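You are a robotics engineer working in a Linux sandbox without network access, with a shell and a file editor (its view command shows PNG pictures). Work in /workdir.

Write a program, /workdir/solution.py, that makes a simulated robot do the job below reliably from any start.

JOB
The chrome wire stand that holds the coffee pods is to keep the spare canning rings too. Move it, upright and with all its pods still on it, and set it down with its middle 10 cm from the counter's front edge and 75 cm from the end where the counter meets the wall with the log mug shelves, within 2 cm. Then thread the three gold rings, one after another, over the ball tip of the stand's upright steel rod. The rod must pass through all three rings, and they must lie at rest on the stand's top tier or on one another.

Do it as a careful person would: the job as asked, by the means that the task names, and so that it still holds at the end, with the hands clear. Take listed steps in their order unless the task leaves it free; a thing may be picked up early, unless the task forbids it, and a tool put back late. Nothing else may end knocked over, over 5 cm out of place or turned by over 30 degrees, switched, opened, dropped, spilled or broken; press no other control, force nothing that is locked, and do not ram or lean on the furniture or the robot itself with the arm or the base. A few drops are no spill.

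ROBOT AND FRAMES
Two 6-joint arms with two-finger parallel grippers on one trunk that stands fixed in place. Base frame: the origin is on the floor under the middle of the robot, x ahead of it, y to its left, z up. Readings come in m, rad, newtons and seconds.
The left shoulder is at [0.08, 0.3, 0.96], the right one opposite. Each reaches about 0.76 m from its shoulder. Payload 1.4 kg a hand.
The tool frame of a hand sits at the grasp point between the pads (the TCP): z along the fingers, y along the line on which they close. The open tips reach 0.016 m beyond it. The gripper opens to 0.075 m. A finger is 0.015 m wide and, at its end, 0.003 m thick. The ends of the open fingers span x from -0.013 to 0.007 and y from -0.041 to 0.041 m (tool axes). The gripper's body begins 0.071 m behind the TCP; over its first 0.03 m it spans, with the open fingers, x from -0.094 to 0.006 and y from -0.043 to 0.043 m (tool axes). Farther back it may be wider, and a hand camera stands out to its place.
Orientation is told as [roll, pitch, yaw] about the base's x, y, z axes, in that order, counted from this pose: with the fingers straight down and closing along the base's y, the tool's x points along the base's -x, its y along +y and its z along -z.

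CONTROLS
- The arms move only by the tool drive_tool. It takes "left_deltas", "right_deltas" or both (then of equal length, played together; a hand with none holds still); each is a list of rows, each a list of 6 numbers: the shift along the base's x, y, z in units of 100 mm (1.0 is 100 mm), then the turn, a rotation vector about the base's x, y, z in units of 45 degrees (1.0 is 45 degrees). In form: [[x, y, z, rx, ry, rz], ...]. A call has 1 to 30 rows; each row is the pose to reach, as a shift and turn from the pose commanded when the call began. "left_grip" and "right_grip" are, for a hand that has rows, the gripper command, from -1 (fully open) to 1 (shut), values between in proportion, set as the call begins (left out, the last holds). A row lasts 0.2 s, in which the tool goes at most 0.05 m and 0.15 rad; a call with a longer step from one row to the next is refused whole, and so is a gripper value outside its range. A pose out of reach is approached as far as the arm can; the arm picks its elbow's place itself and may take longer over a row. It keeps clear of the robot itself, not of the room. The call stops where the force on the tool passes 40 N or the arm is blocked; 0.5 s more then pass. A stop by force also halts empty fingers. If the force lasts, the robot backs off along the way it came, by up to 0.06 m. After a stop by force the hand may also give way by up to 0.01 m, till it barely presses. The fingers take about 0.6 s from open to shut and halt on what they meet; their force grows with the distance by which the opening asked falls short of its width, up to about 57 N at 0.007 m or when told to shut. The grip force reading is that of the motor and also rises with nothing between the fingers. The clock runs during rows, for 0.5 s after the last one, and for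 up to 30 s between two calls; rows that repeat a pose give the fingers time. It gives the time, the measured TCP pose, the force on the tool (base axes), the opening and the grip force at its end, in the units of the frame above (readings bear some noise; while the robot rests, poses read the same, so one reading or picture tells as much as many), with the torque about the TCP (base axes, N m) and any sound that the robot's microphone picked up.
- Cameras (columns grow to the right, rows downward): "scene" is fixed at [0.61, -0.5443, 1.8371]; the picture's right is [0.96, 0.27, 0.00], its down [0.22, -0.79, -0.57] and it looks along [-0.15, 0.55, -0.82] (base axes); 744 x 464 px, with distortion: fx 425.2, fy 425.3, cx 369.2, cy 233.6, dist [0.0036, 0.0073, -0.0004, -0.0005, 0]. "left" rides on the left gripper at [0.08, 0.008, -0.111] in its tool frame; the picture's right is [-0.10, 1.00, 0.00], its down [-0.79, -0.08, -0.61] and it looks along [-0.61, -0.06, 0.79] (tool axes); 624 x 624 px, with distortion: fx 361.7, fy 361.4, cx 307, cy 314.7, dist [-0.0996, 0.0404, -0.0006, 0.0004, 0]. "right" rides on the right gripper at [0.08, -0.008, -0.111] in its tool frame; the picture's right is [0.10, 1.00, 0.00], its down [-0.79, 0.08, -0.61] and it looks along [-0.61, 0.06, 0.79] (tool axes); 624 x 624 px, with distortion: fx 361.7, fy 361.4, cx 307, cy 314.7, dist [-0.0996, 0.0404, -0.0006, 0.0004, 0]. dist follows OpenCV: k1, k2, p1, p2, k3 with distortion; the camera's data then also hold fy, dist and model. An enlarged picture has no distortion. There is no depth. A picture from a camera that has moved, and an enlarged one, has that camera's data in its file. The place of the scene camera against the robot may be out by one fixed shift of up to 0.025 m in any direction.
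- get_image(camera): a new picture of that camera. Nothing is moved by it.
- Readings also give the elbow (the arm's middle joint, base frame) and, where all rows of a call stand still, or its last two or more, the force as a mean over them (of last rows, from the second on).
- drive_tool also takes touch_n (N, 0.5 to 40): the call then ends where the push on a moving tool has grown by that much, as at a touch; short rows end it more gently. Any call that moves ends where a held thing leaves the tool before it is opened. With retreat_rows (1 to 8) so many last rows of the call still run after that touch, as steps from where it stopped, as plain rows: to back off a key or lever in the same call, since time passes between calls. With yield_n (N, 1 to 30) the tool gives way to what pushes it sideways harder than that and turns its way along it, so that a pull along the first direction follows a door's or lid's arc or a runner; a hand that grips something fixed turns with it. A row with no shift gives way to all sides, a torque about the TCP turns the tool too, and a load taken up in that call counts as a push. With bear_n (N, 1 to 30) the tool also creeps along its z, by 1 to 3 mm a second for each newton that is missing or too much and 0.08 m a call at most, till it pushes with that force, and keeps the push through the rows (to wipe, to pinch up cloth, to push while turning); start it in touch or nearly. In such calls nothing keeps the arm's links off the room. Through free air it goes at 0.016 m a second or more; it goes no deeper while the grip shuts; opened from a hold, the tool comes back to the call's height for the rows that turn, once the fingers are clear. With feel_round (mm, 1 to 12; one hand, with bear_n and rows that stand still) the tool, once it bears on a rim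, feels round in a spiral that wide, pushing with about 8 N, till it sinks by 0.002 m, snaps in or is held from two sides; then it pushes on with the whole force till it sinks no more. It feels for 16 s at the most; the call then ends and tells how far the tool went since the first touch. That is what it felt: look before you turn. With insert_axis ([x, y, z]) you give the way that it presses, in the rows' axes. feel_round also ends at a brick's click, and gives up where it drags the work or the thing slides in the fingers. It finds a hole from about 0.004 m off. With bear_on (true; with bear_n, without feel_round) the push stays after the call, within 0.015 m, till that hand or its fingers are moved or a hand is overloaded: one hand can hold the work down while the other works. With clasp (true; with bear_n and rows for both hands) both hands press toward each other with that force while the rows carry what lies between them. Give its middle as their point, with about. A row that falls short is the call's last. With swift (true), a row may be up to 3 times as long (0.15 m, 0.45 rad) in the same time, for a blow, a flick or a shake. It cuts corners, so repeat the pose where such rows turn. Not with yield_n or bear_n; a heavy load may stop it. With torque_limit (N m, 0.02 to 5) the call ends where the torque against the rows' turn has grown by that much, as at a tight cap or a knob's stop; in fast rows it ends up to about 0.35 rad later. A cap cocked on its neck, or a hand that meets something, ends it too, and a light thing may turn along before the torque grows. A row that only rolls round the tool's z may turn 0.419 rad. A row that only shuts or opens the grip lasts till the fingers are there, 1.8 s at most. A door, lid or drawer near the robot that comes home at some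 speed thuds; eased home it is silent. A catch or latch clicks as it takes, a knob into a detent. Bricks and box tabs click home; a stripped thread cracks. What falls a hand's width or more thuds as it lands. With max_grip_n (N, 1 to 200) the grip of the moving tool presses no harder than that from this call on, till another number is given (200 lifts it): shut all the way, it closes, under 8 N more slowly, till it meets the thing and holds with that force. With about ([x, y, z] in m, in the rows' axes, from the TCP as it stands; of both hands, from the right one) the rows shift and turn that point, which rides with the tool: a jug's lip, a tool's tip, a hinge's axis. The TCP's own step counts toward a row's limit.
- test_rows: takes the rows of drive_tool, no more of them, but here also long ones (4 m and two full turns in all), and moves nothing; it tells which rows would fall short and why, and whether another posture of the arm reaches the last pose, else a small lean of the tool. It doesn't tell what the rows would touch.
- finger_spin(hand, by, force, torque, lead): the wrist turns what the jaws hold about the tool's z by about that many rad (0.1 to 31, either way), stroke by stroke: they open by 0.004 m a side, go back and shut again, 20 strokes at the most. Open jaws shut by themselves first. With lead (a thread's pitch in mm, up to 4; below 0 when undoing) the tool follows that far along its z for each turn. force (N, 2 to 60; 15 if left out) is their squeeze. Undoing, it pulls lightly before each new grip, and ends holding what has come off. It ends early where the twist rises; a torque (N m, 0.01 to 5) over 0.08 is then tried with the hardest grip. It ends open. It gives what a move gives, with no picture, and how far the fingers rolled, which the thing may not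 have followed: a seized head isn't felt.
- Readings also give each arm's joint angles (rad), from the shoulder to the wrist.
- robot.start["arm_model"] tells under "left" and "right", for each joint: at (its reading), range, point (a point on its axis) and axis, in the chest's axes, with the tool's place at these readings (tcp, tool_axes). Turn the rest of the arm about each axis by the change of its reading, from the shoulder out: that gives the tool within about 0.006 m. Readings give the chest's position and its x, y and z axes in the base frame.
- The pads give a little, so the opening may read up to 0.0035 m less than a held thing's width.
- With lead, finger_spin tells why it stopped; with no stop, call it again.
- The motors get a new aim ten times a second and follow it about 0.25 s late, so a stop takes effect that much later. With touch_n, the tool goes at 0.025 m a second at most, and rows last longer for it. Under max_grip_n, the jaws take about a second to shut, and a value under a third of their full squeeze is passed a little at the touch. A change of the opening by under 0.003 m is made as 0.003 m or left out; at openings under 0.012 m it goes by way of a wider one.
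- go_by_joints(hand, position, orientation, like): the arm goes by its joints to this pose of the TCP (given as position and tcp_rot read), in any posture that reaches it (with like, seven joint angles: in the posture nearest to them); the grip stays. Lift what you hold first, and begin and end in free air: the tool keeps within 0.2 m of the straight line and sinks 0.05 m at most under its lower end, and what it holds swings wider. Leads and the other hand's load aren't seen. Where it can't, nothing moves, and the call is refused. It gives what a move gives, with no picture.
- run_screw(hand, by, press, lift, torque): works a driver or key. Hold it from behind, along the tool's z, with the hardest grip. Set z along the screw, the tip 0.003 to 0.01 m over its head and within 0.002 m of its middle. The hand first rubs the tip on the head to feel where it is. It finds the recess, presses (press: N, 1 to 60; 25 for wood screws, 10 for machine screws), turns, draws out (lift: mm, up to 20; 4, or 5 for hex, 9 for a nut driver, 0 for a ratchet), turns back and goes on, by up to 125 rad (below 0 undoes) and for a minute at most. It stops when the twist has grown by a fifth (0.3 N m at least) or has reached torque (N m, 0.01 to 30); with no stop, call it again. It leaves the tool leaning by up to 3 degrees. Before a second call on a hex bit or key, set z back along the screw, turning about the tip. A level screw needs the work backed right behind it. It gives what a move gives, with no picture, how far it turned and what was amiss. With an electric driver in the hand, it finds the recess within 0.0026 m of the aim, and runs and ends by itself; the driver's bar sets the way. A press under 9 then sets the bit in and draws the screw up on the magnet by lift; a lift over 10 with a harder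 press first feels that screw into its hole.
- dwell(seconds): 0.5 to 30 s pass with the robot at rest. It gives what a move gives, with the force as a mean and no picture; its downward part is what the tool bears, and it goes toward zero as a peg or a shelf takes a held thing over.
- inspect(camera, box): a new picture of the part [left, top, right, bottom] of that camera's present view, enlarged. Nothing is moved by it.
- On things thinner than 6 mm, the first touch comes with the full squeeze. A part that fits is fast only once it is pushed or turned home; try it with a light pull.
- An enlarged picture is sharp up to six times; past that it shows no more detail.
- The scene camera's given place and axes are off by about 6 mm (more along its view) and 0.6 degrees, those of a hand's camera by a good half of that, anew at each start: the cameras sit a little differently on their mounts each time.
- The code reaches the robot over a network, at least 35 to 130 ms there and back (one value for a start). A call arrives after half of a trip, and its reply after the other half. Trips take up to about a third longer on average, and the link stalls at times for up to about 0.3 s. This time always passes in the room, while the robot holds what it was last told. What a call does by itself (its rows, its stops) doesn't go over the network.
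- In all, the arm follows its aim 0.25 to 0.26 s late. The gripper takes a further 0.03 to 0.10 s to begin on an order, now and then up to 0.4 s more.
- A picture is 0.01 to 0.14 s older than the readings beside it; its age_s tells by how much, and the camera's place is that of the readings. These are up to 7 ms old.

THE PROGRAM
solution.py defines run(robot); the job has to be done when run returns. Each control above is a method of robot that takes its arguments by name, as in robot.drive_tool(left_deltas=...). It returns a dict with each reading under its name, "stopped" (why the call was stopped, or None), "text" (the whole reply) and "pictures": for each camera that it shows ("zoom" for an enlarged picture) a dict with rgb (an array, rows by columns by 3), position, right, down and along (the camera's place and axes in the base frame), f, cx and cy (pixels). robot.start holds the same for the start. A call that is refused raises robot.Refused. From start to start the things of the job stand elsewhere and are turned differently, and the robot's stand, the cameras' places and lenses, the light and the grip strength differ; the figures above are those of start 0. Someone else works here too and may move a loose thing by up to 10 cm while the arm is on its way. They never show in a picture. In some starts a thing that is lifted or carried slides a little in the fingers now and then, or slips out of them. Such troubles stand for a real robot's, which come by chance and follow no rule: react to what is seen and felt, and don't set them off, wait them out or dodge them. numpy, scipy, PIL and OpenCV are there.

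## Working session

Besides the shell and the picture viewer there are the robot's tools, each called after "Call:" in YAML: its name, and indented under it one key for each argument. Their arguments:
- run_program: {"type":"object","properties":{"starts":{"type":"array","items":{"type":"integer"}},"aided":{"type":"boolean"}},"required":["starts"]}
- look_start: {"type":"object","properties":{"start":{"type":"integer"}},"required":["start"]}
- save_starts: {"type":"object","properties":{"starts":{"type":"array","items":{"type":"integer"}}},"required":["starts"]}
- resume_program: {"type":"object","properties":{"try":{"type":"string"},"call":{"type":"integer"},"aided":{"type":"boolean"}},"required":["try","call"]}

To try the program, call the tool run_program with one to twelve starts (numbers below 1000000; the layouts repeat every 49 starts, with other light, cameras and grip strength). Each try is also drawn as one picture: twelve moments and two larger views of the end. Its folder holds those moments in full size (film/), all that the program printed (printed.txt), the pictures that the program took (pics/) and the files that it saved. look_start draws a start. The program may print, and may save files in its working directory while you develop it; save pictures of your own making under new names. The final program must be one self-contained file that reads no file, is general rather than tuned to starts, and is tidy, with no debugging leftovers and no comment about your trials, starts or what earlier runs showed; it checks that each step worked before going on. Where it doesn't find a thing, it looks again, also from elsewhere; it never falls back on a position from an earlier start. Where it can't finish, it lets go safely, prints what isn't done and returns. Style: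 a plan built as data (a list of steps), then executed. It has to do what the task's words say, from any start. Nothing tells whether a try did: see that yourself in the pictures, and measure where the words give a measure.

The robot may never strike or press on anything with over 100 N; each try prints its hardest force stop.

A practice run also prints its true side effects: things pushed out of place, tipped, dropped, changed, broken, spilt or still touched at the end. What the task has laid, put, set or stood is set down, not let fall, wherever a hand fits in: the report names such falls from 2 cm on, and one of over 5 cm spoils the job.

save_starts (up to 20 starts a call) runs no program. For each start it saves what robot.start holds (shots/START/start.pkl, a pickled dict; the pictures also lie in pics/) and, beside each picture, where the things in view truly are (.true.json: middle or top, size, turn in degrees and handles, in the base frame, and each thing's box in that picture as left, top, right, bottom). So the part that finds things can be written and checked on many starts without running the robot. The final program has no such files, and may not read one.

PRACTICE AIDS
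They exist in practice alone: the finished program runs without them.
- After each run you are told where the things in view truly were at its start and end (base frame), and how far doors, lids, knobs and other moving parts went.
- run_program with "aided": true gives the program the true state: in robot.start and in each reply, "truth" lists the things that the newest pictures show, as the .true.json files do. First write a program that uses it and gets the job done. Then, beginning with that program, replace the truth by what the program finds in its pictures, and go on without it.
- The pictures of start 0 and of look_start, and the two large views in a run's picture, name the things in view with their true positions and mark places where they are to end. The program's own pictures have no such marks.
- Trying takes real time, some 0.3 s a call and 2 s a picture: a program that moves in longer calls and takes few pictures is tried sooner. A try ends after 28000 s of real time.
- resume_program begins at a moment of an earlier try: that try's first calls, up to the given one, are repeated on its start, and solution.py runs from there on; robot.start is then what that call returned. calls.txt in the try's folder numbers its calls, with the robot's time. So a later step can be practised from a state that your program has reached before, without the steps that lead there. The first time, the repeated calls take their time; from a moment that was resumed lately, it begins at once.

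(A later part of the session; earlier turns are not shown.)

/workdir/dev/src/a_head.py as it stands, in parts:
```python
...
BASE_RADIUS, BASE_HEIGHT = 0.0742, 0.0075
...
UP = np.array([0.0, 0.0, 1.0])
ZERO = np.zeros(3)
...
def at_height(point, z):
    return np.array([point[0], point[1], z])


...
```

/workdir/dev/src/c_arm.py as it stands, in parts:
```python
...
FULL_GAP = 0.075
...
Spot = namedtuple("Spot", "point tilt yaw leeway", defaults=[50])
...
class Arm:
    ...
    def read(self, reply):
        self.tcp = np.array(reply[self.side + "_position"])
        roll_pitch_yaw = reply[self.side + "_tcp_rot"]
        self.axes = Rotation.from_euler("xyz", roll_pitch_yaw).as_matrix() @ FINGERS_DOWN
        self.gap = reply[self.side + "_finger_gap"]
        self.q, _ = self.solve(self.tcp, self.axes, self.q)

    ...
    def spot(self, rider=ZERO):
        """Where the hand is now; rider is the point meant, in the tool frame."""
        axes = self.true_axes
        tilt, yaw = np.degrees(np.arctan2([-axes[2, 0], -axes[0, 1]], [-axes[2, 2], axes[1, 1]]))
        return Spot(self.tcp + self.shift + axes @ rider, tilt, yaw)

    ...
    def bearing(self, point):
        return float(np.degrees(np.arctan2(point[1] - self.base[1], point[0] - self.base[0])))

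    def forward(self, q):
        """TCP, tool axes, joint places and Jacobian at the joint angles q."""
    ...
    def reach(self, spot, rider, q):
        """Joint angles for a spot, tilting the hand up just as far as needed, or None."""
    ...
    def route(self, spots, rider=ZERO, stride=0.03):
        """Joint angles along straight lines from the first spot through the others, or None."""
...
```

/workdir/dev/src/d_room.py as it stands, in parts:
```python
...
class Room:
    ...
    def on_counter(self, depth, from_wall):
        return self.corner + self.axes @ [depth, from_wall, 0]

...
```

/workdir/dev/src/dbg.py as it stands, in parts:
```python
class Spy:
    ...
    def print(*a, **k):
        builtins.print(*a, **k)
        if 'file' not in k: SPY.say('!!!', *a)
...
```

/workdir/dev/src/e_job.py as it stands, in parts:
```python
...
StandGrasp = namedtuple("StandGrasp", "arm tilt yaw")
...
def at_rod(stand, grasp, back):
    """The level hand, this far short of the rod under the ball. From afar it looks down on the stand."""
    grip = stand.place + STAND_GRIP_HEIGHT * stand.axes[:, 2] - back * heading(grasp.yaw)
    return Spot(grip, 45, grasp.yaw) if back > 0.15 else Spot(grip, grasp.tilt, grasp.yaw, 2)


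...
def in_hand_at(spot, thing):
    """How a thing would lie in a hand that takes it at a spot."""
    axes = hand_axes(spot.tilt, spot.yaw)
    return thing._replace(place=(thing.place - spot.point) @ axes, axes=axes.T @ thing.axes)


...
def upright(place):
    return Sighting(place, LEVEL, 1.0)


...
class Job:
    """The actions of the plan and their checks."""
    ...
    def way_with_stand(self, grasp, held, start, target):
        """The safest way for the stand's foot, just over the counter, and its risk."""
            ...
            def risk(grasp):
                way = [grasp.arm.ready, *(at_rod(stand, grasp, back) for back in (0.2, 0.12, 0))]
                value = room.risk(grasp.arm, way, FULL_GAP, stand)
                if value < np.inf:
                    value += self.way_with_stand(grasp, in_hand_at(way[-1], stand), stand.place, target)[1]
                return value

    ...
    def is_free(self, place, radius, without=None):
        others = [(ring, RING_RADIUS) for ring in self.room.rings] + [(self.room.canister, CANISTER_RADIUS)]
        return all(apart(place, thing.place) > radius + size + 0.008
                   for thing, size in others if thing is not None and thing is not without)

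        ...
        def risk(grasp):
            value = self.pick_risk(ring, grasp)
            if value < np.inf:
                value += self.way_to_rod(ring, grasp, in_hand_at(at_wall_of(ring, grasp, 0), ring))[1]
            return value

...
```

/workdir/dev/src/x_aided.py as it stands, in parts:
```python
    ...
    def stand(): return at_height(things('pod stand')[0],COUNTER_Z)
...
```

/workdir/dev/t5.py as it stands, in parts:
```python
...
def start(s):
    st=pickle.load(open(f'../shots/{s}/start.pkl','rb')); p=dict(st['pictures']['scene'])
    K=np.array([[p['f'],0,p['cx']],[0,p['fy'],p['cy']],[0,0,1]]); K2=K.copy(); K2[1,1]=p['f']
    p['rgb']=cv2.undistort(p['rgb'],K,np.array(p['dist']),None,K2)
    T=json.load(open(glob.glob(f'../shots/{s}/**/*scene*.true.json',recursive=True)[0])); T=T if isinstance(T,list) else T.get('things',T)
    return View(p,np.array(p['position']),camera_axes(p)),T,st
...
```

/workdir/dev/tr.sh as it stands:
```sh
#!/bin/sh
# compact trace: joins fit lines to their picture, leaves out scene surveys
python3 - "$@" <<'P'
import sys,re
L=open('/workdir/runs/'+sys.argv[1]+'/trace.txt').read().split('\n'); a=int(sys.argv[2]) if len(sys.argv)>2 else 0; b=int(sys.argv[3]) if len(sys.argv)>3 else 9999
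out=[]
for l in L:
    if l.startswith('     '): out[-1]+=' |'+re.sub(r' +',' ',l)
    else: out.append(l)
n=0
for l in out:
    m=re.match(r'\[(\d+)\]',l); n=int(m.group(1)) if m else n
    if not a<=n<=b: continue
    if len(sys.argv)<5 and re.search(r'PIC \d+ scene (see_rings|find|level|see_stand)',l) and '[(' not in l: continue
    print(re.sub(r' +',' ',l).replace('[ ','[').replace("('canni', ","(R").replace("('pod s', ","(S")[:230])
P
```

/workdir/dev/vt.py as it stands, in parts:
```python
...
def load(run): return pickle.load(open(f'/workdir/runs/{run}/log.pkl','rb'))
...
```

```bash
cd /workdir; sed -n 331,800p dev/src/e_job.py; cat dev/src/dbg.py
```

```text
    def carry_stand(self, grasp, spots):
        """Lift the stand and carry it through the spots, minding its height and lean at each."""
        arm = grasp.arm
        foot = self.held[arm][1].place
        now = arm.spot(foot)
        lifted = now._replace(point=at_height(now.point, COUNTER_Z + STAND_LIFT + 0.005))
        arm.go(lifted, rider=foot, stride=0.008, load=STAND_WEIGHT)
        for _ in range(2):
            if arm.gap > 0.004 and abs(arm.spot(foot).point - lifted.point)[2] > 0.006:
                arm.go(lifted, rider=foot, load=arm.weigh(lifted, foot))
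        for spot in spots:
            foot = self.see_held_stand(arm).place
            now = arm.spot(foot)
            level = Spot(at_height(now.point, spot.point[2]), spot.tilt, now.yaw)
            arm.go(level, spot._replace(leeway=10), rider=foot, stride=0.015)

    def place_stand(self, grasp, target):
        """Set the held stand down on the target, lifting it again if it lands askew."""
        arm = grasp.arm
        over = Spot(target + 0.02 * UP, grasp.tilt, arm.spot().yaw)
        for tries_left in (2, 1, 0):
            for _ in range(3):
                held = self.see_held_stand(arm)
                if np.linalg.norm((arm.out_of_hand(held).place - over.point) * [1, 1, 0.5]) < 0.004:
                    break
                arm.go(over, rider=held.place, stride=0.008, within=0.003)
            load = arm.load
            self.lower_stand(arm, held, target)
            landed = arm.out_of_hand(self.see_held_stand(arm))
            if not tries_left or apart(landed.place, target) < 0.007 and landed.place[2] < COUNTER_Z + 0.008:
                break
            arm.go(over, rider=self.held[arm][1].place, stride=0.006, load=load)
        arm.set_gap(FULL_GAP)
        del self.held[arm]
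        self.room.stand = upright(at_height(landed.place, COUNTER_Z))

    def is_free(self, place, radius, without=None):
        others = [(ring, RING_RADIUS) for ring in self.room.rings] + [(self.room.canister, CANISTER_RADIUS)]
        return all(apart(place, thing.place) > radius + size + 0.008
                   for thing, size in others if thing is not None and thing is not without)

    def move_stand(self):
        room = self.room
        self.surveyed = False
        in_the_way = [ring for ring in room.rings if apart(ring.place, room.goal) < BASE_RADIUS + RING_RADIUS + 0.006]
        if in_the_way:
            return self.shift_ring(in_the_way[0])
        grasp, target = self.plan_stand()
        arm = grasp.arm
        held = self.take_stand(grasp)
        way, _ = self.way_with_stand(grasp, held, room.stand.place, target)
        if way is None:
            raise Trouble("there is no clear way for the stand")
        skew = arm.skew
        try:
            self.carry_stand(grasp, way)
            self.place_stand(grasp, target)
        finally:
            arm.skew = skew
        self.withdraw(arm)
        self.see_corner(self.scene)

    def stand_in_place(self):
        stand = self.room.stand
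        return apart(stand.place, self.room.goal) < (0.014 if self.stack_seen else 0.009) and lean_of(stand) < 3

    # Taking and shifting rings.

    def ring_grasps(self, arm, ring):
        """Grasps in order of liking: square on, and by the wall that faces away from the stand."""
        away = 1 if arm.bearing(ring.place) > arm.bearing(self.room.stand.place) else -1
        return [RingGrasp(arm, side, arm.bearing(ring.place) + 3 * side + swing)
                for swing in (0, -12, 12, -24, 24, -36, 36, -48, 48) for side in (away, -away)]

    def pick_risk(self, ring, grasp):
        return self.room.risk(grasp.arm, [*way_to_ring(ring, grasp), at_wall_of(ring, grasp, 0)], RING_GAP, ring)

    def way_to_rod(self, ring, grasp, held):
        """The safest way for a lifted ring to above the ball, low for as long as can be, and its risk."""
        arm, stand = grasp.arm, self.room.stand.place
        bearing = arm.bearing(stand)
        lifted = Spot(ring.place + RING_LIFT * UP, RING_TILT, grasp.yaw)
        above = Spot(stand + OVER_BALL * UP, RING_TILT, bearing + 4 * grasp.side)
        flank = 1 if arm.bearing(ring.place) > bearing else -1
        beside = [stand + far * heading(bearing + flank * swing) for far in (0.16, 0.2) for swing in (75, 90)]
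        rises = [Spot(at_height(place, lifted.point[2]), RING_TILT, arm.bearing(place) + 3 * grasp.side) for place in beside]
        ways = [[rise, rise._replace(point=at_height(rise.point, above.point[2])), above] for rise in [*rises, lifted]]
        return safest(ways, lambda way: self.room.risk(arm, [lifted, *way], 0.005, ring, held, RING_SPHERES), 0.4)

    def plan_threading(self, ring):
        """The right hand's safest grasp for threading a ring, and its risk."""
        def risk(grasp):
            value = self.pick_risk(ring, grasp)
            if value < np.inf:
                value += self.way_to_rod(ring, grasp, in_hand_at(at_wall_of(ring, grasp, 0), ring))[1]
            return value

        return safest(self.ring_grasps(self.right, ring), risk, 0.45)

    def way_with_ring(self, ring, grasp, held, place):
        """The safest way for a lifted ring down to a place on the counter, and its risk."""
        room, arm = self.room, grasp.arm
        lifted = Spot(ring.place + RING_LIFT * UP, RING_TILT, grasp.yaw)
        front = room.on_counter(0.07, room.measures((ring.place + place) / 2)[1])
        ways = []
        for swing in (0, -15, 15):
            down = Spot(place, RING_TILT, arm.bearing(place) + 3 * grasp.side + swing, 4)
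            over = moved(down, RING_LIFT * UP)._replace(leeway=10)
            ways += [[over, down], [over._replace(point=at_height(front, over.point[2])), over, down]]
        return safest(ways, lambda way: room.risk(arm, [lifted, *way], RING_GAP, ring, held, RING_SPHERES), 0.5)

    def handy_places(self, ring):
        """Free places beside the goal from which the right hand can thread a ring, the nearest first."""
        room = self.room
        places = [room.on_counter(depth, FROM_WALL + aside) + RING_HEIGHT / 2 * UP
                  for aside in (-0.19, -0.23, -0.16, 0.19, 0.24) for depth in (0.08, 0.12, 0.06)]
        return [place for place in places if self.is_free(place, RING_RADIUS + 0.02, ring) and apart(place, ring.place) > 0.03]

    def take_ring(self, ring, grasp):
        """Hover over the ring until it is seen to lie right, pinch its wall and lift it."""
        arm, room = grasp.arm, self.room
        arm.set_gap(RING_GAP)
        arm.go(*way_to_ring(ring, grasp))
        seen = ring
        for _ in range(4):
            seen = self.sight(arm, ring_outline, seen, 0.06, 0.03, RING_MATCH)
            if apart(seen.place, ring.place) > 0.03:
                raise Trouble("the ring has been moved")
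            hover = at_wall_of(seen, grasp, 0.025)
            if np.linalg.norm(hover.point - arm.spot().point) < 0.006:
                break
            arm.go(hover, stride=0.015, within=0.004)
        arm.go(at_wall_of(seen, grasp, 0), stride=0.007, within=0.004)
        held = arm.into_hand(seen)
        arm.set_gap(0)
        if not 0.002 < arm.gap < 0.014:
            arm.set_gap(RING_GAP)
            raise Trouble("the fingers did not close on the ring's wall")
        self.held[arm] = (ring_outline, held._replace(place=held.place * [1, 0, 1] - [0, grasp.side * 0.0335, 0]))
        room.rings = [other for other in room.rings if other is not ring]
        arm.go(moved(arm.spot(), RING_LIFT * UP), stride=0.011)
        return self.see_held_ring(arm)

    def see_held_ring(self, arm):
        """Check that the ring is still in the hand, and tell how it lies there."""
        if arm.gap < 0.002:
            raise Trouble("the ring has slipped out of the fingers")
        guess = arm.out_of_hand(self.held[arm][1])
        view = arm.camera.look(guess.place, 0.07)
        fits = [locate(view, ring_outline, guess.place, np.full(3, spread), lean, guess.axes)
                for spread, lean in ((0.004, 0.06), (0.008, 0.25))]
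        seen = fits[1] if fits[1].score > fits[0].score + 0.08 else fits[0]
        if seen.score < HELD_MATCH:
            raise Trouble("the ring is not to be seen in the hand")
        self.held[arm] = (ring_outline, arm.into_hand(seen))
        return self.held[arm][1]

    def lay_ring(self, arm, held, spot):
        """Lower the held ring until it lies at a spot, and lift the opened fingers off it."""
        pitch = np.degrees(np.arctan2(held.axes[2, 2], -held.axes[0, 2]))
        flat = spot._replace(tilt=np.clip(90 + pitch, 30, 48), leeway=20)
        arm.try_go(moved(flat, 0.012 * UP), moved(flat, -0.002 * UP), rider=held.place, stride=0.005)
        self.held.pop(arm, None)
        arm.set_gap(0.02)
        now = arm.spot()
        arm.go(moved(now, 0.025 * UP), moved(now, 0.04 * UP - 0.05 * heading(now.yaw)), stride=0.009)

    def put_ring_aside(self, arm, held):
        """Lay the held ring on a free place of the counter, or on the stack if it is on the rod."""
        room, now = self.room, arm.spot(held.place)
        if apart(now.point, room.stand.place) < RING_HOLE and now.point[2] < COUNTER_Z + BALL_HEIGHT:
            return self.lay_ring(arm, held, now._replace(point=self.next_seat()))
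        places = [at_height(now.point, COUNTER_Z + RING_HEIGHT / 2), *self.handy_places(upright(now.point))]
        ways = [[Spot(at_height(place, z), RING_TILT, arm.bearing(place)) for z in (now.point[2], place[2] + 0.02)]
                for place in places if room.measures(place)[0] > 0.05 and self.is_free(place, RING_RADIUS)]
        way = safest(ways, lambda way: room.risk(arm, [now, *way], 0.02, None, held, RING_SPHERES), 1.0)[0] or ways[-1]
        arm.go(*way, rider=held.place, stride=0.02)
        self.lay_ring(arm, held, moved(way[-1], -0.02 * UP))

    def shift_ring(self, ring):
        """Lay a ring where the right hand can thread it from."""
        room = self.room
        others, room.rings = room.rings, [other for other in room.rings if other is not ring]
        places = self.handy_places(ring)
        grasps = [grasp for arm in self.arms for grasp in self.ring_grasps(arm, ring)]
        best, _ = safest(places, lambda place: self.plan_threading(upright(place))[1], 0.6)
        room.rings = others
        for place in places if best is None else [best, *places]:
            def risk(grasp):
                value = self.pick_risk(ring, grasp)
                if value < np.inf:
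                    value += self.way_with_ring(ring, grasp, in_hand_at(at_wall_of(ring, grasp, 0), ring), place)[1]
                return value

            grasp, _ = safest(grasps, risk, 0.55)
            if grasp:
                break
        else:
            raise Trouble("neither hand has a clear way to a ring")
        arm = grasp.arm
        way, _ = self.way_with_ring(ring, grasp, in_hand_at(at_wall_of(ring, grasp, 0), ring), place)
        held = self.take_ring(ring, grasp)
        arm.go(*way[:-1], rider=held.place, stride=0.02)
        self.lay_ring(arm, self.see_held_ring(arm), way[-1])
        room.rings.append(upright(place))
        self.withdraw(arm)

    # Threading.

    def next_seat(self):
        """Where the next ring's middle is to come to rest: on the tier, or squarely on the last ring."""
        room = self.room
        if not room.stack:
            return room.stand.place + (TIER_HEIGHT + RING_HEIGHT / 2) * UP
        last = room.stack[-1]
        share = min(1.0, 0.008 / (apart(last, ZERO) + 1e-9))
        return room.stand.place + last * [share, share, 1] + RING_HEIGHT * UP

    def look_at_stack(self):
        """Let the right hand see the stand, and note a ring that has come to lie round its rod."""
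        arm, room = self.right, self.room
        bearing = arm.bearing(room.stand.place)
        lookout = Spot(room.stand.place - 0.14 * heading(bearing) + 0.25 * UP, 42, bearing)
        arm.set_gap(FULL_GAP)
        arm.go(*([arm.ready] if self.hands_clear() else []), lookout)
        self.orient(arm, 0.12, 0.025)
        view = arm.camera.look(self.next_seat(), 0.085)
        seen = locate(view, ring_outline, self.next_seat() - 0.005 * UP, np.array([0.025, 0.025, 0.012]), 0.15)
        place = seen.place - room.stand.place
        higher = seen.place[2] > self.next_seat()[2] - RING_HEIGHT / 2
        if seen.score > RING_MATCH and higher and apart(place, ZERO) < RING_HOLE:
            room.stack.append(place)
        self.stack_seen = True
        self.withdraw(arm)

    def thread(self, ring, grasp):
        arm, room = grasp.arm, self.room
        way, _ = self.way_to_rod(ring, grasp, in_hand_at(at_wall_of(ring, grasp, 0), ring))
        held = self.take_ring(ring, grasp)
        arm.go(way[0], rider=held.place, stride=0.02)
        held = self.see_held_ring(arm)
        arm.go(*way[1:], rider=held.place, stride=0.025)
        above = way[-1]
        for _ in range(3):
            held = self.see_held_ring(arm)
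            self.orient_by_ball(arm)
            if apart(arm.spot(held.place).point, above.point) < 0.006:
                break
            arm.go(above, rider=held.place, stride=0.012, within=0.003)
        else:
            raise Trouble("the ring will not stay over the ball")
        through = above._replace(point=at_height(above.point, self.next_seat()[2] + 0.02))
        self.stack_seen = False
        arm.go(above, through, rider=held.place, stride=0.012)
        held = self.see_held_ring(arm)
        self.orient(arm, 0.2, 0.012, 0.03)
        if np.linalg.norm(arm.spot(held.place).point - through.point) > 0.02:
            raise Trouble("the ring has not gone down over the rod")
        self.lay_ring(arm, held, through._replace(point=self.next_seat()))
        self.look_at_stack()

    def thread_next_ring(self):
        room = self.room
        self.surveyed = False
        if not room.rings:
            raise Trouble("no loose ring is to be seen")
        rings = sorted(room.rings, key=lambda ring: apart(ring.place, room.stand.place))
        for ring in rings:
            grasp, risk = self.plan_threading(ring)
            if risk < 1.2:
                return self.thread(ring, grasp)
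        self.shift_ring(rings[0])


# ---------------------------------------------------------------------------- plan

Step = namedtuple("Step", "what action check tries")

PLAN = [
    Step("draw the hands back", Job.draw_back, lambda job: job.drawn_back, 2),
    Step("level the scene camera", Job.level_scene_camera, lambda job: job.levelled, 2),
    Step("find where the counter's front edge meets the wall", Job.find_corner, lambda job: job.room.corner is not None, 2),
    Step("line the arms up with the scene camera", Job.line_up, lambda job: job.lined_up, 3),
    Step("see where the stand and the rings are", Job.survey, lambda job: job.surveyed, 30),
    Step("set the stand down at its new place", Job.move_stand, Job.stand_in_place, 8),
    Step("look at the rod from close by", Job.look_at_stack, lambda job: job.stack_seen, 8),
    *(Step(f"thread ring {number}", Job.thread_next_ring, lambda job, number=number: len(job.room.stack) >= number, 7)
      for number in range(1, RING_COUNT + 1)),
    Step("leave the hands clear", Job.let_go, Job.hands_clear, 2),
]


def attempt(job, step, refused):
    """Do a step's action; if it runs into trouble, let go safely."""
    try:
        step.action(job)
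    except (Trouble, refused) as trouble:
        print(f"{step.what}: {trouble}")
        job.surveyed = False
        try:
            job.let_go()
        except (Trouble, refused) as further:
            print(f"letting go: {further}")


def run(robot):
    """Always take the first step whose check does not hold, so that what has come undone is done again."""
    job, tries = Job(robot), Counter()
    while step := next((step for step in PLAN if not step.check(job)), None):
        tries[step] += 1
        if tries[step] > step.tries:
            print("Not done:", "; ".join(later.what for later in PLAN[PLAN.index(step):-1]))
            return
        attempt(job, step, robot.Refused)
    print("Done: the stand is at its new place with the three rings on its rod.")


class Spy:
    def __init__(s, robot):
        s.r = robot; s.start = robot.start; s.Refused = robot.Refused; s.log = []; s.n = 0; s.out = open('trace.txt', 'w')
        s.state = {k: v for k, v in robot.start.items() if k not in ('pictures', 'truth', 'text')}
        s.truth = robot.start.get('truth'); s.known = {}
        s.log.append(dict(cam='start', state=dict(s.state), truth=s.truth, pics={c: {k: v for k, v in p.items() if k != 'rgb'} for c, p in robot.start['pictures'].items()}))
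        s.state.pop('arm_model')
    def say(s, *a): print(*a, file=s.out, flush=True)
    def where(s):
        import sys
        f = sys._getframe(); n = []
        while f:
            if isinstance(f.f_locals.get('self'), Job) and f.f_code.co_name[0] != '<': n.append(f.f_code.co_name)
            f = f.f_back
        return n
    def __getattr__(s, name):
        def call(**kw):
            r = getattr(s.r, name)(**kw); s.n += 1; w = s.where() or ['']
            s.state.update({k: v for k, v in r.items() if k not in ('pictures', 'truth', 'text')})
            if r.get('pictures'):
                s.truth = r.get('truth')
                p = dict(list(r['pictures'].values())[0]); p['rgb'] = cv2.imencode('.webp', p['rgb'][:, :, ::-1], [cv2.IMWRITE_WEBP_QUALITY, 95])[1]
                s.log.append(dict(cam=kw['camera'], box=kw.get('box'), tag='<'.join(w[:2]), pic=p, truth=s.truth, state=dict(s.state), call=s.n, extra={'marks': [], 'fits': []}))
                tr = [(o['name'][:5], o['centre'], o['tilt']) for o in s.truth or [] if o['name'] in ('pod stand', 'canning ring')]
                new = [t for t in tr if str(t) not in s.known]
                s.known.update({str(t): 1 for t in tr})
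                s.say(f"[{s.n}] PIC {len(s.log)-1} {kw['camera']} {s.log[-1]['tag']}", new or '')
            elif name == 'drive_tool':
                h = 'left' if 'left_deltas' in kw else 'right'
                extra = [l for l in r['text'].split('\n') if not l.startswith(('left_', 'right_', 'chest', 'time', 'left joints', 'right joints', 'stops so far', 'stopped in'))]
                a = Rotation.from_euler('xyz', r[h + '_tcp_rot']).as_matrix() @ FINGERS_DOWN
                s.say(f"[{s.n}] t={r['time_s']} {w[0]} {h[0]} n={len(kw[h+'_deltas'])} {(np.array(r[h+'_position'])*1000).round().astype(int)} t{np.degrees(np.arctan2(-a[2,0],-a[2,2])):.0f} y{np.degrees(np.arctan2(-a[0,1],a[1,1])):.0f} g{r[h+'_finger_gap']*1000:.1f} F{np.round(r[h+'_contact_force']).astype(int)}", ('STOP ' + r['stopped']) if r['stopped'] else '', extra or '')
            return r
        return call


_locate = locate
def locate(view, outline, guess, spread, lean=0.0, axes=LEVEL):
    s = _locate(view, outline, guess, spread, lean, axes); e = SPY.log[-1]
    e['extra']['marks'].append((view.project(placed(outline, view, s.place, s.axes)[0]).astype(np.float32), (255, 255, 0) if not e['extra']['marks'] else (255, 0, 255)))
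    e['extra']['fits'].append((outline.__name__, guess, spread, lean, axes, tuple(s))); e['extra']['pose'] = (view.eye, view.axes)
    name = {'stand_outline': 'pod stand', 'tip_outline': 'pod stand', 'ring_outline': 'canning ring', 'canister_outline': 'creamer canister'}[outline.__name__]
    c = s.place + (0 if name == 'canning ring' else 0.125 * s.axes[:, 2])
    T = [np.array(o['centre']) for o in SPY.truth or [] if o['name'] == name]
    err = ((c - min(T, key=lambda q: np.linalg.norm(q - c))) * 1000).round().astype(int) if T else ''
    SPY.say(f"     {outline.__name__[:5]} {s.score:.2f} {(s.place*1000).round().astype(int)} d{((s.place-guess)*1000).round().astype(int)} lean{np.degrees(s.axes[:2,2]).round(1)} err{err}")
    return s


_find_wall = find_wall
def find_wall(view, near, along):
    r = _find_wall(view, near, along); SPY.say('     WALL', (r[0] * 1000).round(), along.round(3), round(r[1], 2)); SPY.log[-1]['extra']['pose'] = (view.eye, view.axes)
    SPY.log[-1]['extra']['marks'].append((view.project(np.vstack([line(r[0] + TRIM_DEPTH * along + z * UP, r[0] + TRIM_DEPTH * along + z * UP + .26 * np.cross(UP, along), 30) for z in TRIM_HEIGHTS] + [line(r[0], r[0] + .4 * along, 40)])[:, :3]), (255, 255, 0)))
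    return r


_count_pods = count_pods
def count_pods(view, stand):
    n = _count_pods(view, stand); SPY.say('     PODS', n); return n


_run = run
def run(robot):
    import pickle, builtins, time
    global SPY, print
    SPY = Spy(robot); t0 = time.process_time()
    def print(*a, **k):
        builtins.print(*a, **k)
        if 'file' not in k: SPY.say('!!!', *a)
    np.set_printoptions(precision=4, suppress=True, linewidth=200)
    try: _run(SPY)
    finally:
        SPY.say('END calls', SPY.n, 'pics', len(SPY.log), 'cpu', round(time.process_time() - t0))
        pickle.dump(SPY.log, open('log.pkl', 'wb'))
```

```bash
cd /workdir; cat runs/013_start9/printed.txt | cut -c1-400 | tail -30; dev/tr.sh 013_start9 0 40; cat runs/013_start27/printed.txt | cut -c1-400| tail -30;  dev/tr.sh 013_start27 0 40
```

```text
set the stand down at its new place: there is no clear way for the stand
set the stand down at its new place: there is no clear way for the stand
set the stand down at its new place: there is no clear way for the stand
set the stand down at its new place: there is no clear way for the stand
set the stand down at its new place: there is no clear way for the stand
set the stand down at its new place: there is no clear way for the stand
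set the stand down at its new place: there is no clear way for the stand
set the stand down at its new place: there is no clear way for the stand
Not done: set the stand down at its new place; look at the rod from close by; thread ring 1; thread ring 2; thread ring 3
[1] t=2.3 draw_back l n=8 [260 300 931] t15 y0 g74.9 F[4 -1 2] 
[2] t=4.5 draw_back r n=8 [260 -300 930] t15 y0 g74.9 F[3 -2 2] 
[3] PIC 1 scene see_stand<level_scene_camera [(S[0.651, 0.379, 1.035], 0), (R[0.544, 0.115, 0.917], 0), (R[0.623, -0.021, 0.917], 0), (R[0.551, -0.362, 0.917], 0)] | stand 0.52 [641 378 886] d[-9 -72 -24] lean[0.6 0.9] err[-9 1 -2
[9] PIC 7 scene see_corner<search 
[10] PIC 8 scene see_corner<search | WALL [501. 563. 910.] [0.009 -1. 0. ] 0.5
[12] t=13.6 line_up l n=12 [449 304 1110] t45 y24 g74.9 F[-4 2 -4] 
[13] PIC 10 left sight<line_up | stand 0.41 [649 388 912] d[-1 -6 2] lean[1.2 -3.6] err[1 1 2]
[15] t=18.7 withdraw l n=14 [261 300 930] t15 y-2 g74.9 F[0 0 3] 
!!! set the stand down at its new place: there is no clear way for the stand
!!! set the stand down at its new place: there is no clear way for the stand
!!! set the stand down at its new place: there is no clear way for the stand
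!!! set the stand down at its new place: there is no clear way for the stand
!!! set the stand down at its new place: there is no clear way for the stand
set the stand down at its new place: there is no clear way for the stand
set the stand down at its new place: there is no clear way for the stand
set the stand down at its new place: there is no clear way for the stand
set the stand down at its new place: there is no clear way for the stand
set the stand down at its new place: there is no clear way for the stand
set the stand down at its new place: there is no clear way for the stand
set the stand down at its new place: there is no clear way for the stand
set the stand down at its new place: there is no clear way for the stand
Not done: set the stand down at its new place; look at the rod from close by; thread ring 1; thread ring 2; thread ring 3
[1] t=2.2 draw_back l n=8 [261 299 931] t15 y0 g75.1 F[3 2 2] 
[2] t=4.4 draw_back r n=8 [259 -300 931] t15 y0 g75.1 F[3 1 3] 
[3] PIC 1 scene see_stand<level_scene_camera [(S[0.641, 0.4, 1.035], 0), (R[0.578, 0.189, 0.917], 0), (R[0.598, -0.008, 0.917], 0), (R[0.629, -0.334, 0.917], 0)] | stand 0.53 [636 409 914] d[-14 -41 4] lean[-0.7 -0.3] err[-7 8 4]
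[9] PIC 7 scene see_corner<search 
[10] PIC 8 scene see_corner<search | WALL [490. 553. 910.] [0.004 -1. 0. ] 0.48
[12] t=12.4 line_up l n=11 [430 307 1112] t45 y25 g75.1 F[-4 2 -5] 
[13] PIC 10 left sight<line_up | stand 0.47 [644 390 907] d[18 -12 -3] lean[0.1 0.8] err[3 -8 -3]
[15] t=17.8 withdraw l n=15 [257 300 927] t14 y0 g75.1 F[1 0 2] 
!!! set the stand down at its new place: there is no clear way for the stand
!!! set the stand down at its new place: there is no clear way for the stand
!!! set the stand down at its new place: there is no clear way for the stand
!!! set the stand down at its new place: there is no clear way for the stand
!!! set the stand down at its new place: there is no clear way for the stand
```

```bash
cd /workdir; cat dev/vt.py; cat dev/sub.py; cat dev/mont.py; ls dev; ls runs/013_start9
```

```text
import pickle,sys,time,glob,numpy as np,cv2
np.set_printoptions(precision=1,suppress=True,linewidth=200)
exec(open('/workdir/dev/src/a_head.py').read()+open('/workdir/dev/src/b_vision.py').read())
def load(run): return pickle.load(open(f'/workdir/runs/{run}/log.pkl','rb'))
def pic(e):
    p=dict(e['pic'])
    if p['rgb'].ndim<3: p['rgb']=cv2.imdecode(p['rgb'],1)[:,:,::-1]
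    return p
def view(e):
    p=pic(e); return View(p,np.array(p['position']),camera_axes(p))
def truth(e,n): return [np.array(o['centre']) for o in e['truth'] or [] if o['name']==n]
def draw(v,items,S=500,flip=False,crop=True):
    im=np.ascontiguousarray(v.rgb.astype(np.uint8)[:,:,::-1]); U=[v.project(placed(o,v,s.place,s.axes)[0]) for o,s in items]; A=np.vstack(U); A=A[v.shows(A)] if v.shows(A).any() else np.array([[0,0],v.size])
    c=(A.min(0)+A.max(0))/2; h=(A.max(0)-A.min(0)).max()*.58+5
    if not crop: c=v.size/2; h=v.size.max()/2
    k=S/2/h*(-1 if flip else 1); M=np.array([[k,0,S/2-k*c[0]],[0,k,S/2-k*c[1]]]); im=cv2.warpAffine(im,M,(S,S),flags=cv2.INTER_CUBIC)
    for u in U:
        for q in u@M[:,:2].T+M[:,2]:
            if abs(q).max()<5000: cv2.circle(im,tuple(np.round(q*16).astype(int)),14,(255,255,0),-1,cv2.LINE_AA,4)
    return im
def save(ims,n,name='m.png'):
    while len(ims)%n: ims.append(ims[0]*0)
    cv2.imwrite('/workdir/dev/'+name,np.vstack([np.hstack(ims[k:k+n]) for k in range(0,len(ims),n)]))
def lean(s): return np.degrees(s.axes[:2,2])
def sub(p,*pairs):
    p='/workdir/dev/src/'+p; s=open(p).read()
    for a,b in pairs:
        if isinstance(a,tuple):
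            i=s.index(a[0]); j=s.index(a[1],i); s=s[:i]+b+s[j:]
        else:
            assert s.count(a)==1,(a,s.count(a)); s=s.replace(a,b)
    open(p,'w').write(s)
import sys,pickle,cv2,numpy as np
L=pickle.load(open(sys.argv[1]+'/log.pkl','rb')); idx=[int(a) for a in sys.argv[3:]]; n=int(sys.argv[2])
S=min(1500//n,624)
ims=[]
for i in idx:
    im=L[i]['pic']['rgb']
    im=cv2.imdecode(im,1) if im.ndim<3 else im[:,:,::-1]
    im=np.ascontiguousarray(im)
    for uv,col in L[i].get('extra',{}).get('marks',[]):
        for q in uv:
            if abs(q).max()<5000: cv2.circle(im,(int(round(q[0])),int(round(q[1]))),1,col,-1)
    h,w=im.shape[:2]
    if w>h: im=im[:,(w-h)//2:(w+h)//2] if L[i]['box'] is not None and L[i]['box'][2]-L[i]['box'][0]<600 else np.vstack([im,np.zeros((w-h,w,3),np.uint8)])
    if L[i]['cam']!='scene': im=im[::-1,::-1]
    im=cv2.resize(np.ascontiguousarray(im),(S,S),interpolation=cv2.INTER_AREA); cv2.putText(im,f"{i} {L[i]['tag']}",(5,18),0,0.6,(0,255,255),2); ims.append(im)
while len(ims)%n: ims.append(ims[0]*0)
cv2.imwrite('/workdir/dev/m.png',np.vstack([np.hstack(ims[k:k+n]) for k in range(0,len(ims),n)]))
build.sh
cal.pkl
camerr.py
common.py
crops.py
final.py
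fr.py
hand.py
lib0.py
m.png
m0.png
m1.png
m2.py
mont.py
raw.py
reach.py
shape0.py
src
sub.py
t1.py
t10.py
t11.py
t12.py
t2.py
t3.py
t4.py
t5.py
t6.py
t7.py
t8.py
t9.py
tab.py
tr.sh
tri.py
vt.py
calls.txt
film
film.png
log.pkl
pics
printed.txt
solution.py
trace.txt
```

```bash
cd /workdir; ls shots/9 shots/9/pics; cat shots/9/pics/*scene*.true.json | head -c 2500; echo; cat dev/tab.py; python3 dev/tab.py
```

```text
shots/9:
pics
start.pkl

shots/9/pics:
000_left.json
000_left.png
000_left.true.json
000_right.json
000_right.png
000_right.true.json
000_scene.json
000_scene.png
000_scene.true.json
{"time_s": 0.0, "things": [{"name": "pod stand", "centre": [0.651, 0.379, 1.035], "size": [0.15, 0.15, 0.251], "yaw": -96.0, "tilt": 0, "foot_top_z": [0.91, 1.161], "box": [298, 109, 353, 204]}, {"name": "canning ring", "centre": [0.544, 0.115, 0.917], "size": [0.074, 0.074, 0.015], "yaw": -99.0, "tilt": 0, "foot_top_z": [0.91, 0.925], "box": [326, 237, 356, 260]}, {"name": "canning ring", "centre": [0.623, -0.021, 0.917], "size": [0.074, 0.074, 0.015], "yaw": -178.0, "tilt": 0, "foot_top_z": [0.91, 0.925], "box": [384, 255, 415, 281]}, {"name": "canning ring", "centre": [0.551, -0.362, 0.917], "size": [0.074, 0.074, 0.015], "yaw": -48.0, "tilt": 0, "foot_top_z": [0.91, 0.925], "box": [458, 370, 500, 410]}, {"name": "coffee pod", "centre": [0.617, 0.35, 0.94], "size": [0.051, 0.051, 0.044], "yaw": -96.0, "tilt": 0, "foot_top_z": [0.918, 0.962], "box": [312, 178, 330, 199]}, {"name": "coffee pod", "centre": [0.622, 0.413, 0.94], "size": [0.051, 0.051, 0.044], "yaw": -96.0, "tilt": 0, "foot_top_z": [0.918, 0.962], "box": [303, 168, 321, 188]}, {"name": "coffee pod", "centre": [0.68, 0.345, 0.94], "size": [0.051, 0.051, 0.044], "yaw": -96.0, "tilt": 0, "foot_top_z": [0.918, 0.962],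 "box": [333, 172, 351, 193]}, {"name": "coffee pod", "centre": [0.685, 0.408, 0.94], "size": [0.051, 0.051, 0.044], "yaw": -96.0, "tilt": 0, "foot_top_z": [0.918, 0.962], "box": [324, 162, 341, 182]}, {"name": "coffee cabinet right drawer", "centre": [0.717, -0.274, 0.742], "handles": [[0.495, -0.274, 0.767]], "moves": "slides", "axis": [-1.0, 0.0, 0.0], "now": 0.0, "shut_open": [0.0, 0.384], "box": [371, 338, 503, 467]}, {"name": "coffee cabinet left drawer", "centre": [0.717, 0.242, 0.742], "handles": [[0.495, 0.242, 0.767]], "moves": "slides", "axis": [-1.0, 0.0, 0.0], "now": 0.0, "shut_open": [0.0, 0.384], "box": [282, 223, 351, 292]}]}
import json,sys,glob,pickle
for s in sorted(int(p.split('/')[-1]) for p in glob.glob('shots/*')):
    if s<int(sys.argv[1]): continue
    T=json.load(open(f'shots/{s}/pics/000_scene.true.json'))['things']
    T2=json.load(open(f'shots/{s}/pics/000_left.true.json'))['things']
    c=json.load(open(f'shots/{s}/pics/000_scene.json'))
    d=pickle.load(open(f'shots/{s}/start.pkl','rb'))
    g=lambda n,T=T:[o for o in T if o['name']==n]
    dr=(g('coffee cabinet left drawer')+g('coffee cabinet left drawer',T2))
    lv=g('back door lever')
    off=None
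    if dr: dr=dr[0]['centre']; off=(round(dr[0]-.667,3),round(dr[1]-.242,3),round(dr[2]-.742,3))
    elif lv: dr=lv[0]['centre']; off=(round(dr[0]-.298,3),round(dr[1]-.631,3),round(dr[2]-.98,3))
    st=g('pod stand')
    print(s,off,[(o['centre'],o['yaw']) for o in st],[o['centre'][:2] for o in g('canning ring')],'cam',[round(x,2) for x in c['position']],[round(x,2) for x in d['left_position']])Traceback (most recent call last):
  File "/workdir/dev/tab.py", line 3, in <module>
    if s<int(sys.argv[1]): continue
             ~~~~~~~~^^^
IndexError: list index out of range
```

```bash
cd /workdir; python3 dev/tab.py 0 | sed 's/cam.*//'
```

```text
0 (0.0, 0.0, 0.0) [([0.65, 0.38, 1.035], 0.0)] [[0.494, 0.154], [0.575, -0.071], [0.563, -0.345]] 
1 (0.0, 0.05, 0.0) [([0.653, 0.334, 1.035], 94.0)] [[0.502, 0.201], [0.562, 0.034], [0.61, -0.302]] 
2 (0.0, 0.0, 0.0) [([0.638, 0.305, 1.035], 94.0)] [[0.531, 0.133], [0.601, 0.017], [0.587, -0.454]] 
3 (0.05, 0.05, 0.0) [([0.69, 0.477, 1.035], 83.0)] [[0.614, 0.258], [0.646, 0.029], [0.693, -0.302]] 
4 (0.0, 0.0, 0.0) [([0.657, 0.41, 1.035], 92.0)] [[0.555, 0.123], [0.547, -0.049], [0.628, -0.381]] 
5 (0.0, 0.0, 0.0) [([0.598, 0.379, 1.035], -84.0)] [[0.57, 0.077], [0.523, -0.052], [0.643, -0.426]] 
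6 (0.05, 0.05, 0.0) [([0.646, 0.345, 1.035], -2.0)] [[0.591, 0.205], [0.57, 0.078], [0.686, -0.349]] 
7 (0.0, 0.05, 0.0) [([0.65, 0.43, 1.035], 0.0)] [[0.578, 0.125], [0.512, -0.014], [0.666, -0.306]] 
8 (0.0, 0.0, 0.0) [([0.653, 0.326, 1.035], 8.0)] [[0.488, 0.113], [0.566, -0.05], [0.568, -0.355]] 
9 (0.05, 0.0, 0.0) [([0.651, 0.379, 1.035], -96.0)] [[0.544, 0.115], [0.623, -0.021], [0.551, -0.362]] 
10 (0.0, 0.0, 0.0) [([0.547, 0.443, 1.035], -93.0)] [[0.493, 0.16], [0.482, -0.051], [0.664, -0.344]] 
11 (0.0, 0.0, 0.0) [([0.64, 0.357, 1.035], -4.0)] [[0.49, 0.115], [0.524, -0.026], [0.528, -0.416]] 
12 (0.0, 0.0, 0.0) [([0.615, 0.417, 1.035], 176.0)] [[0.525, 0.128], [0.493, 0.01], [0.531, -0.438]] 
13 (0.0, 0.0, 0.0) [([0.65, 0.38, 1.035], 0.0)] [[0.5, 0.111], [0.528, -0.069], [0.628, -0.342]] 
14 (0.0, 0.0, 0.0) [([0.656, 0.294, 1.035], -95.0)] [[0.501, 0.196], [0.57, 0.07], [0.578, -0.361]] 
15 (0.0, 0.0, 0.0) [([0.711, 0.415, 1.035], 92.0)] [[0.508, 0.084], [0.53, -0.035], [0.532, -0.438]] 
16 (0.05, 0.05, 0.0) [([0.645, 0.46, 1.035], -8.0)] [[0.613, 0.258], [0.59, 0.056], [0.6, -0.329]] 
17 (0.0, 0.05, 0.0) [([0.631, 0.417, 1.035], 91.0)] [[0.589, 0.165], [0.518, -0.001], [0.537, -0.401]] 
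18 (0.0, 0.05, 0.0) [([0.581, 0.379, 1.035], -91.0)] [[0.511, 0.118], [0.534, -0.004], [0.544, -0.327]] 
19 (0.0, 0.1, 0.0) [([0.631, 0.427, 1.035], -92.0)] [[0.511, 0.227], [0.573, 0.11], [0.538, -0.275]] 
20 (0.0, 0.05, 0.0) [([0.606, 0.442, 1.035], -177.0)] [[0.589, 0.251], [0.554, 0.034], [0.536, -0.313]] 
21 (0.0, 0.05, 0.0) [([0.568, 0.415, 1.035], 174.0)] [[0.543, 0.163], [0.535, 0.034], [0.562, -0.373]] 
22 (0.05, 0.05, 0.0) [([0.682, 0.411, 1.035], -2.0)] [[0.582, 0.122], [0.613, 0.011], [0.536, -0.417]] 
23 (0.0, 0.0, 0.0) [([0.657, 0.326, 1.035], 2.0)] [[0.53, 0.089], [0.512, -0.074], [0.567, -0.48]] 
24 (0.0, 0.0, 0.0) [([0.557, 0.285, 1.035], 87.0)] [[0.513, 0.074], [0.503, -0.034], [0.633, -0.352]] 
25 (0.0, 0.0, 0.0) [([0.584, 0.267, 1.035], -172.0)] [[0.495, 0.077], [0.546, -0.028], [0.548, -0.429]] 
26 (0.0, 0.1, 0.0) [([0.605, 0.45, 1.035], -4.0)] [[0.587, 0.209], [0.493, 0.094], [0.563, -0.289]] 
27 (0.05, 0.0, 0.0) [([0.641, 0.4, 1.035], -1.0)] [[0.578, 0.189], [0.598, -0.008], [0.629, -0.334]] 
28 (0.0, 0.0, 0.0) [([0.582, 0.379, 1.035], 88.0)] [[0.507, 0.132], [0.564, -0.023], [0.602, -0.352]] 
29 (0.0, 0.0, 0.0) [([0.626, 0.36, 1.035], 83.0)] [[0.539, 0.109], [0.578, -0.029], [0.612, -0.408]] 
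30 (0.0, 0.0, 0.0) [([0.659, 0.398, 1.035], -178.0)] [[0.582, 0.186], [0.607, 0.006], [0.652, -0.376]] 
31 (0.0, 0.0, 0.0) [([0.65, 0.38, 1.035], 0.0)] [[0.545, 0.076], [0.581, -0.048], [0.496, -0.334]] 
32 (0.0, 0.0, 0.0) [([0.604, 0.342, 1.035], -85.0)] [[0.542, 0.117], [0.501, -0.064], [0.661, -0.358]] 
33 (0.05, 0.0, 0.0) [([0.656, 0.319, 1.035], -180.0)] [[0.594, 0.1], [0.601, -0.018], [0.699, -0.402]] 
34 (0.0, 0.0, 0.0) [([0.635, 0.339, 1.035], 89.0)] [[0.585, 0.113], [0.492, -0.024], [0.6, -0.482]] 
35 (0.05, 0.0, 0.0) [([0.663, 0.378, 1.035], 96.0)] [[0.62, 0.092], [0.595, -0.021], [0.567, -0.453]] 
```

```bash
cd /workdir; cat > dev/pl.py <<'E'
import json,pickle,sys,time,numpy as np
np.set_printoptions(precision=3,suppress=True,linewidth=200)
exec(''.join(open('/workdir/dev/src/'+f).read() for f in ('a_head.py','b_vision.py','c_arm.py','d_room.py','e_job.py')))
class R: pass
def make(s,err=ZERO):
    r=R(); r.start=pickle.load(open(f'/workdir/shots/{s}/start.pkl','rb'))
    T=json.load(open(f'/workdir/shots/{s}/pics/000_scene.true.json'))['things']+json.load(open(f'/workdir/shots/{s}/pics/000_left.true.json'))['things']
    T0=json.load(open(f'/workdir/shots/{s}/pics/000_scene.true.json'))['things']
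    g=lambda n,T=T:[np.array(o['centre']) for o in T if o['name']==n]
    off=g('coffee cabinet left drawer')[0]-[.667,.242,.742] if g('coffee cabinet left drawer') else g('back door lever')[0]-[.298,.631,.98]
    job=Job(r); room=job.room
    room.corner=np.array([.455,.55,.91])+off*[1,1,0]+err; along=np.array([0,-1.,0]); room.axes=np.c_[np.cross(UP,along),along,UP]
    room.stand=upright(at_height(g('pod stand')[0]+err,.91)); room.rings=[upright(p+err) for p in g('canning ring',T0)]
    room.canister=upright(np.array([.715,.03,.91])+off*[1,1,0]+err)
    for a in job.arms:
        a.q=a.route([a.spot(),a.home])[-1]; a.tcp,a.axes=a.forward(a.q)[:2]
    return job,off
E
cat > dev/t13.py <<'E'
from pl import *
job,off=make(int(sys.argv[1])); room=job.room; stand=room.stand
print(room.goal, job.left.base)
for tilt in (85,91):
  for swing in (10,20,0):
    grasp=StandGrasp(job.left,tilt,job.left.bearing(stand.place)+swing)
    way=[grasp.arm.ready, *(at_rod(stand, grasp, back) for back in (0.2, 0.12, 0))]
    print(tilt,swing,room.risk(grasp.arm,way,FULL_GAP,stand), [job.way_with_stand(grasp,in_hand_at(way[-1],stand),stand.place,t)[1] for t in [room.goal]+[room.on_counter(.09,.75-s) for s in (.03,.06,.1,.15,.2,.25)]])
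print([job.is_free(room.on_counter(d,.75-s),BASE_RADIUS) for s in (.1,.15,.2,.25) for d in (.09,.15)])
arm=job.left
for tilt in (80,85,90,95,100,105):
    print(tilt,[ (dy, arm.reach(Spot(room.goal+[0,0,.203+.03],tilt,arm.bearing(room.goal)+dy,0),ZERO,arm.q) is not None) for dy in (-10,-5,0,5,10)])
E
cd dev; python3 t13.py 9
```

```text
[ 0.597 -0.2    0.91 ] [0.06  0.3   0.919]
85 10 0.0005963338955461508 [inf, 0.24103182175159832, 0.24740560187217675, 0.2504346311865275, 0.24569413046954025, 0.24191671795443465, 0.23279865633762958]
85 20 0.0 [inf, 0.2313998782438862, 0.23699761477224895, 0.23895875923113424, 0.23315728167948704, 0.22801486992640185, 0.21843930907528036]
85 0 inf [inf, 0.5648098475397546, 0.5719087337967735, 0.575934709852437, 0.5735975683620582, 0.5727667740326499, 0.5655686156059004]
91 10 0.0 [0.23132578650582913, 0.23640466221716247, 0.24246456256055363, 0.24532738517493474, 0.24004102988369386, 0.23546586922783014, 0.22585340556509073]
91 20 0.0 [0.22717263673293017, 0.23117803256139413, 0.23679043376961137, 0.2388533399273634, 0.2331310027941393, 0.22799466816896527, 0.21841937506435286]
91 0 0.31913803746773994 [0.3151066398808917, 0.31995121919992897, 0.32641648520904293, 0.3297914353013577, 0.3258409692172327, 0.3229297039856994, 0.3144512608696063]
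[False, False, False, False, False, False, False, False]
80 [(-10, False), (-5, False), (0, False), (5, False), (10, False)]
85 [(-10, False), (-5, False), (0, False), (5, False), (10, False)]
90 [(-10, False), (-5, False), (0, False), (5, False), (10, False)]
95 [(-10, False), (-5, True), (0, True), (5, True), (10, False)]
100 [(-10, True), (-5, True), (0, True), (5, True), (10, True)]
105 [(-10, True), (-5, True), (0, True), (5, True), (10, True)]
```

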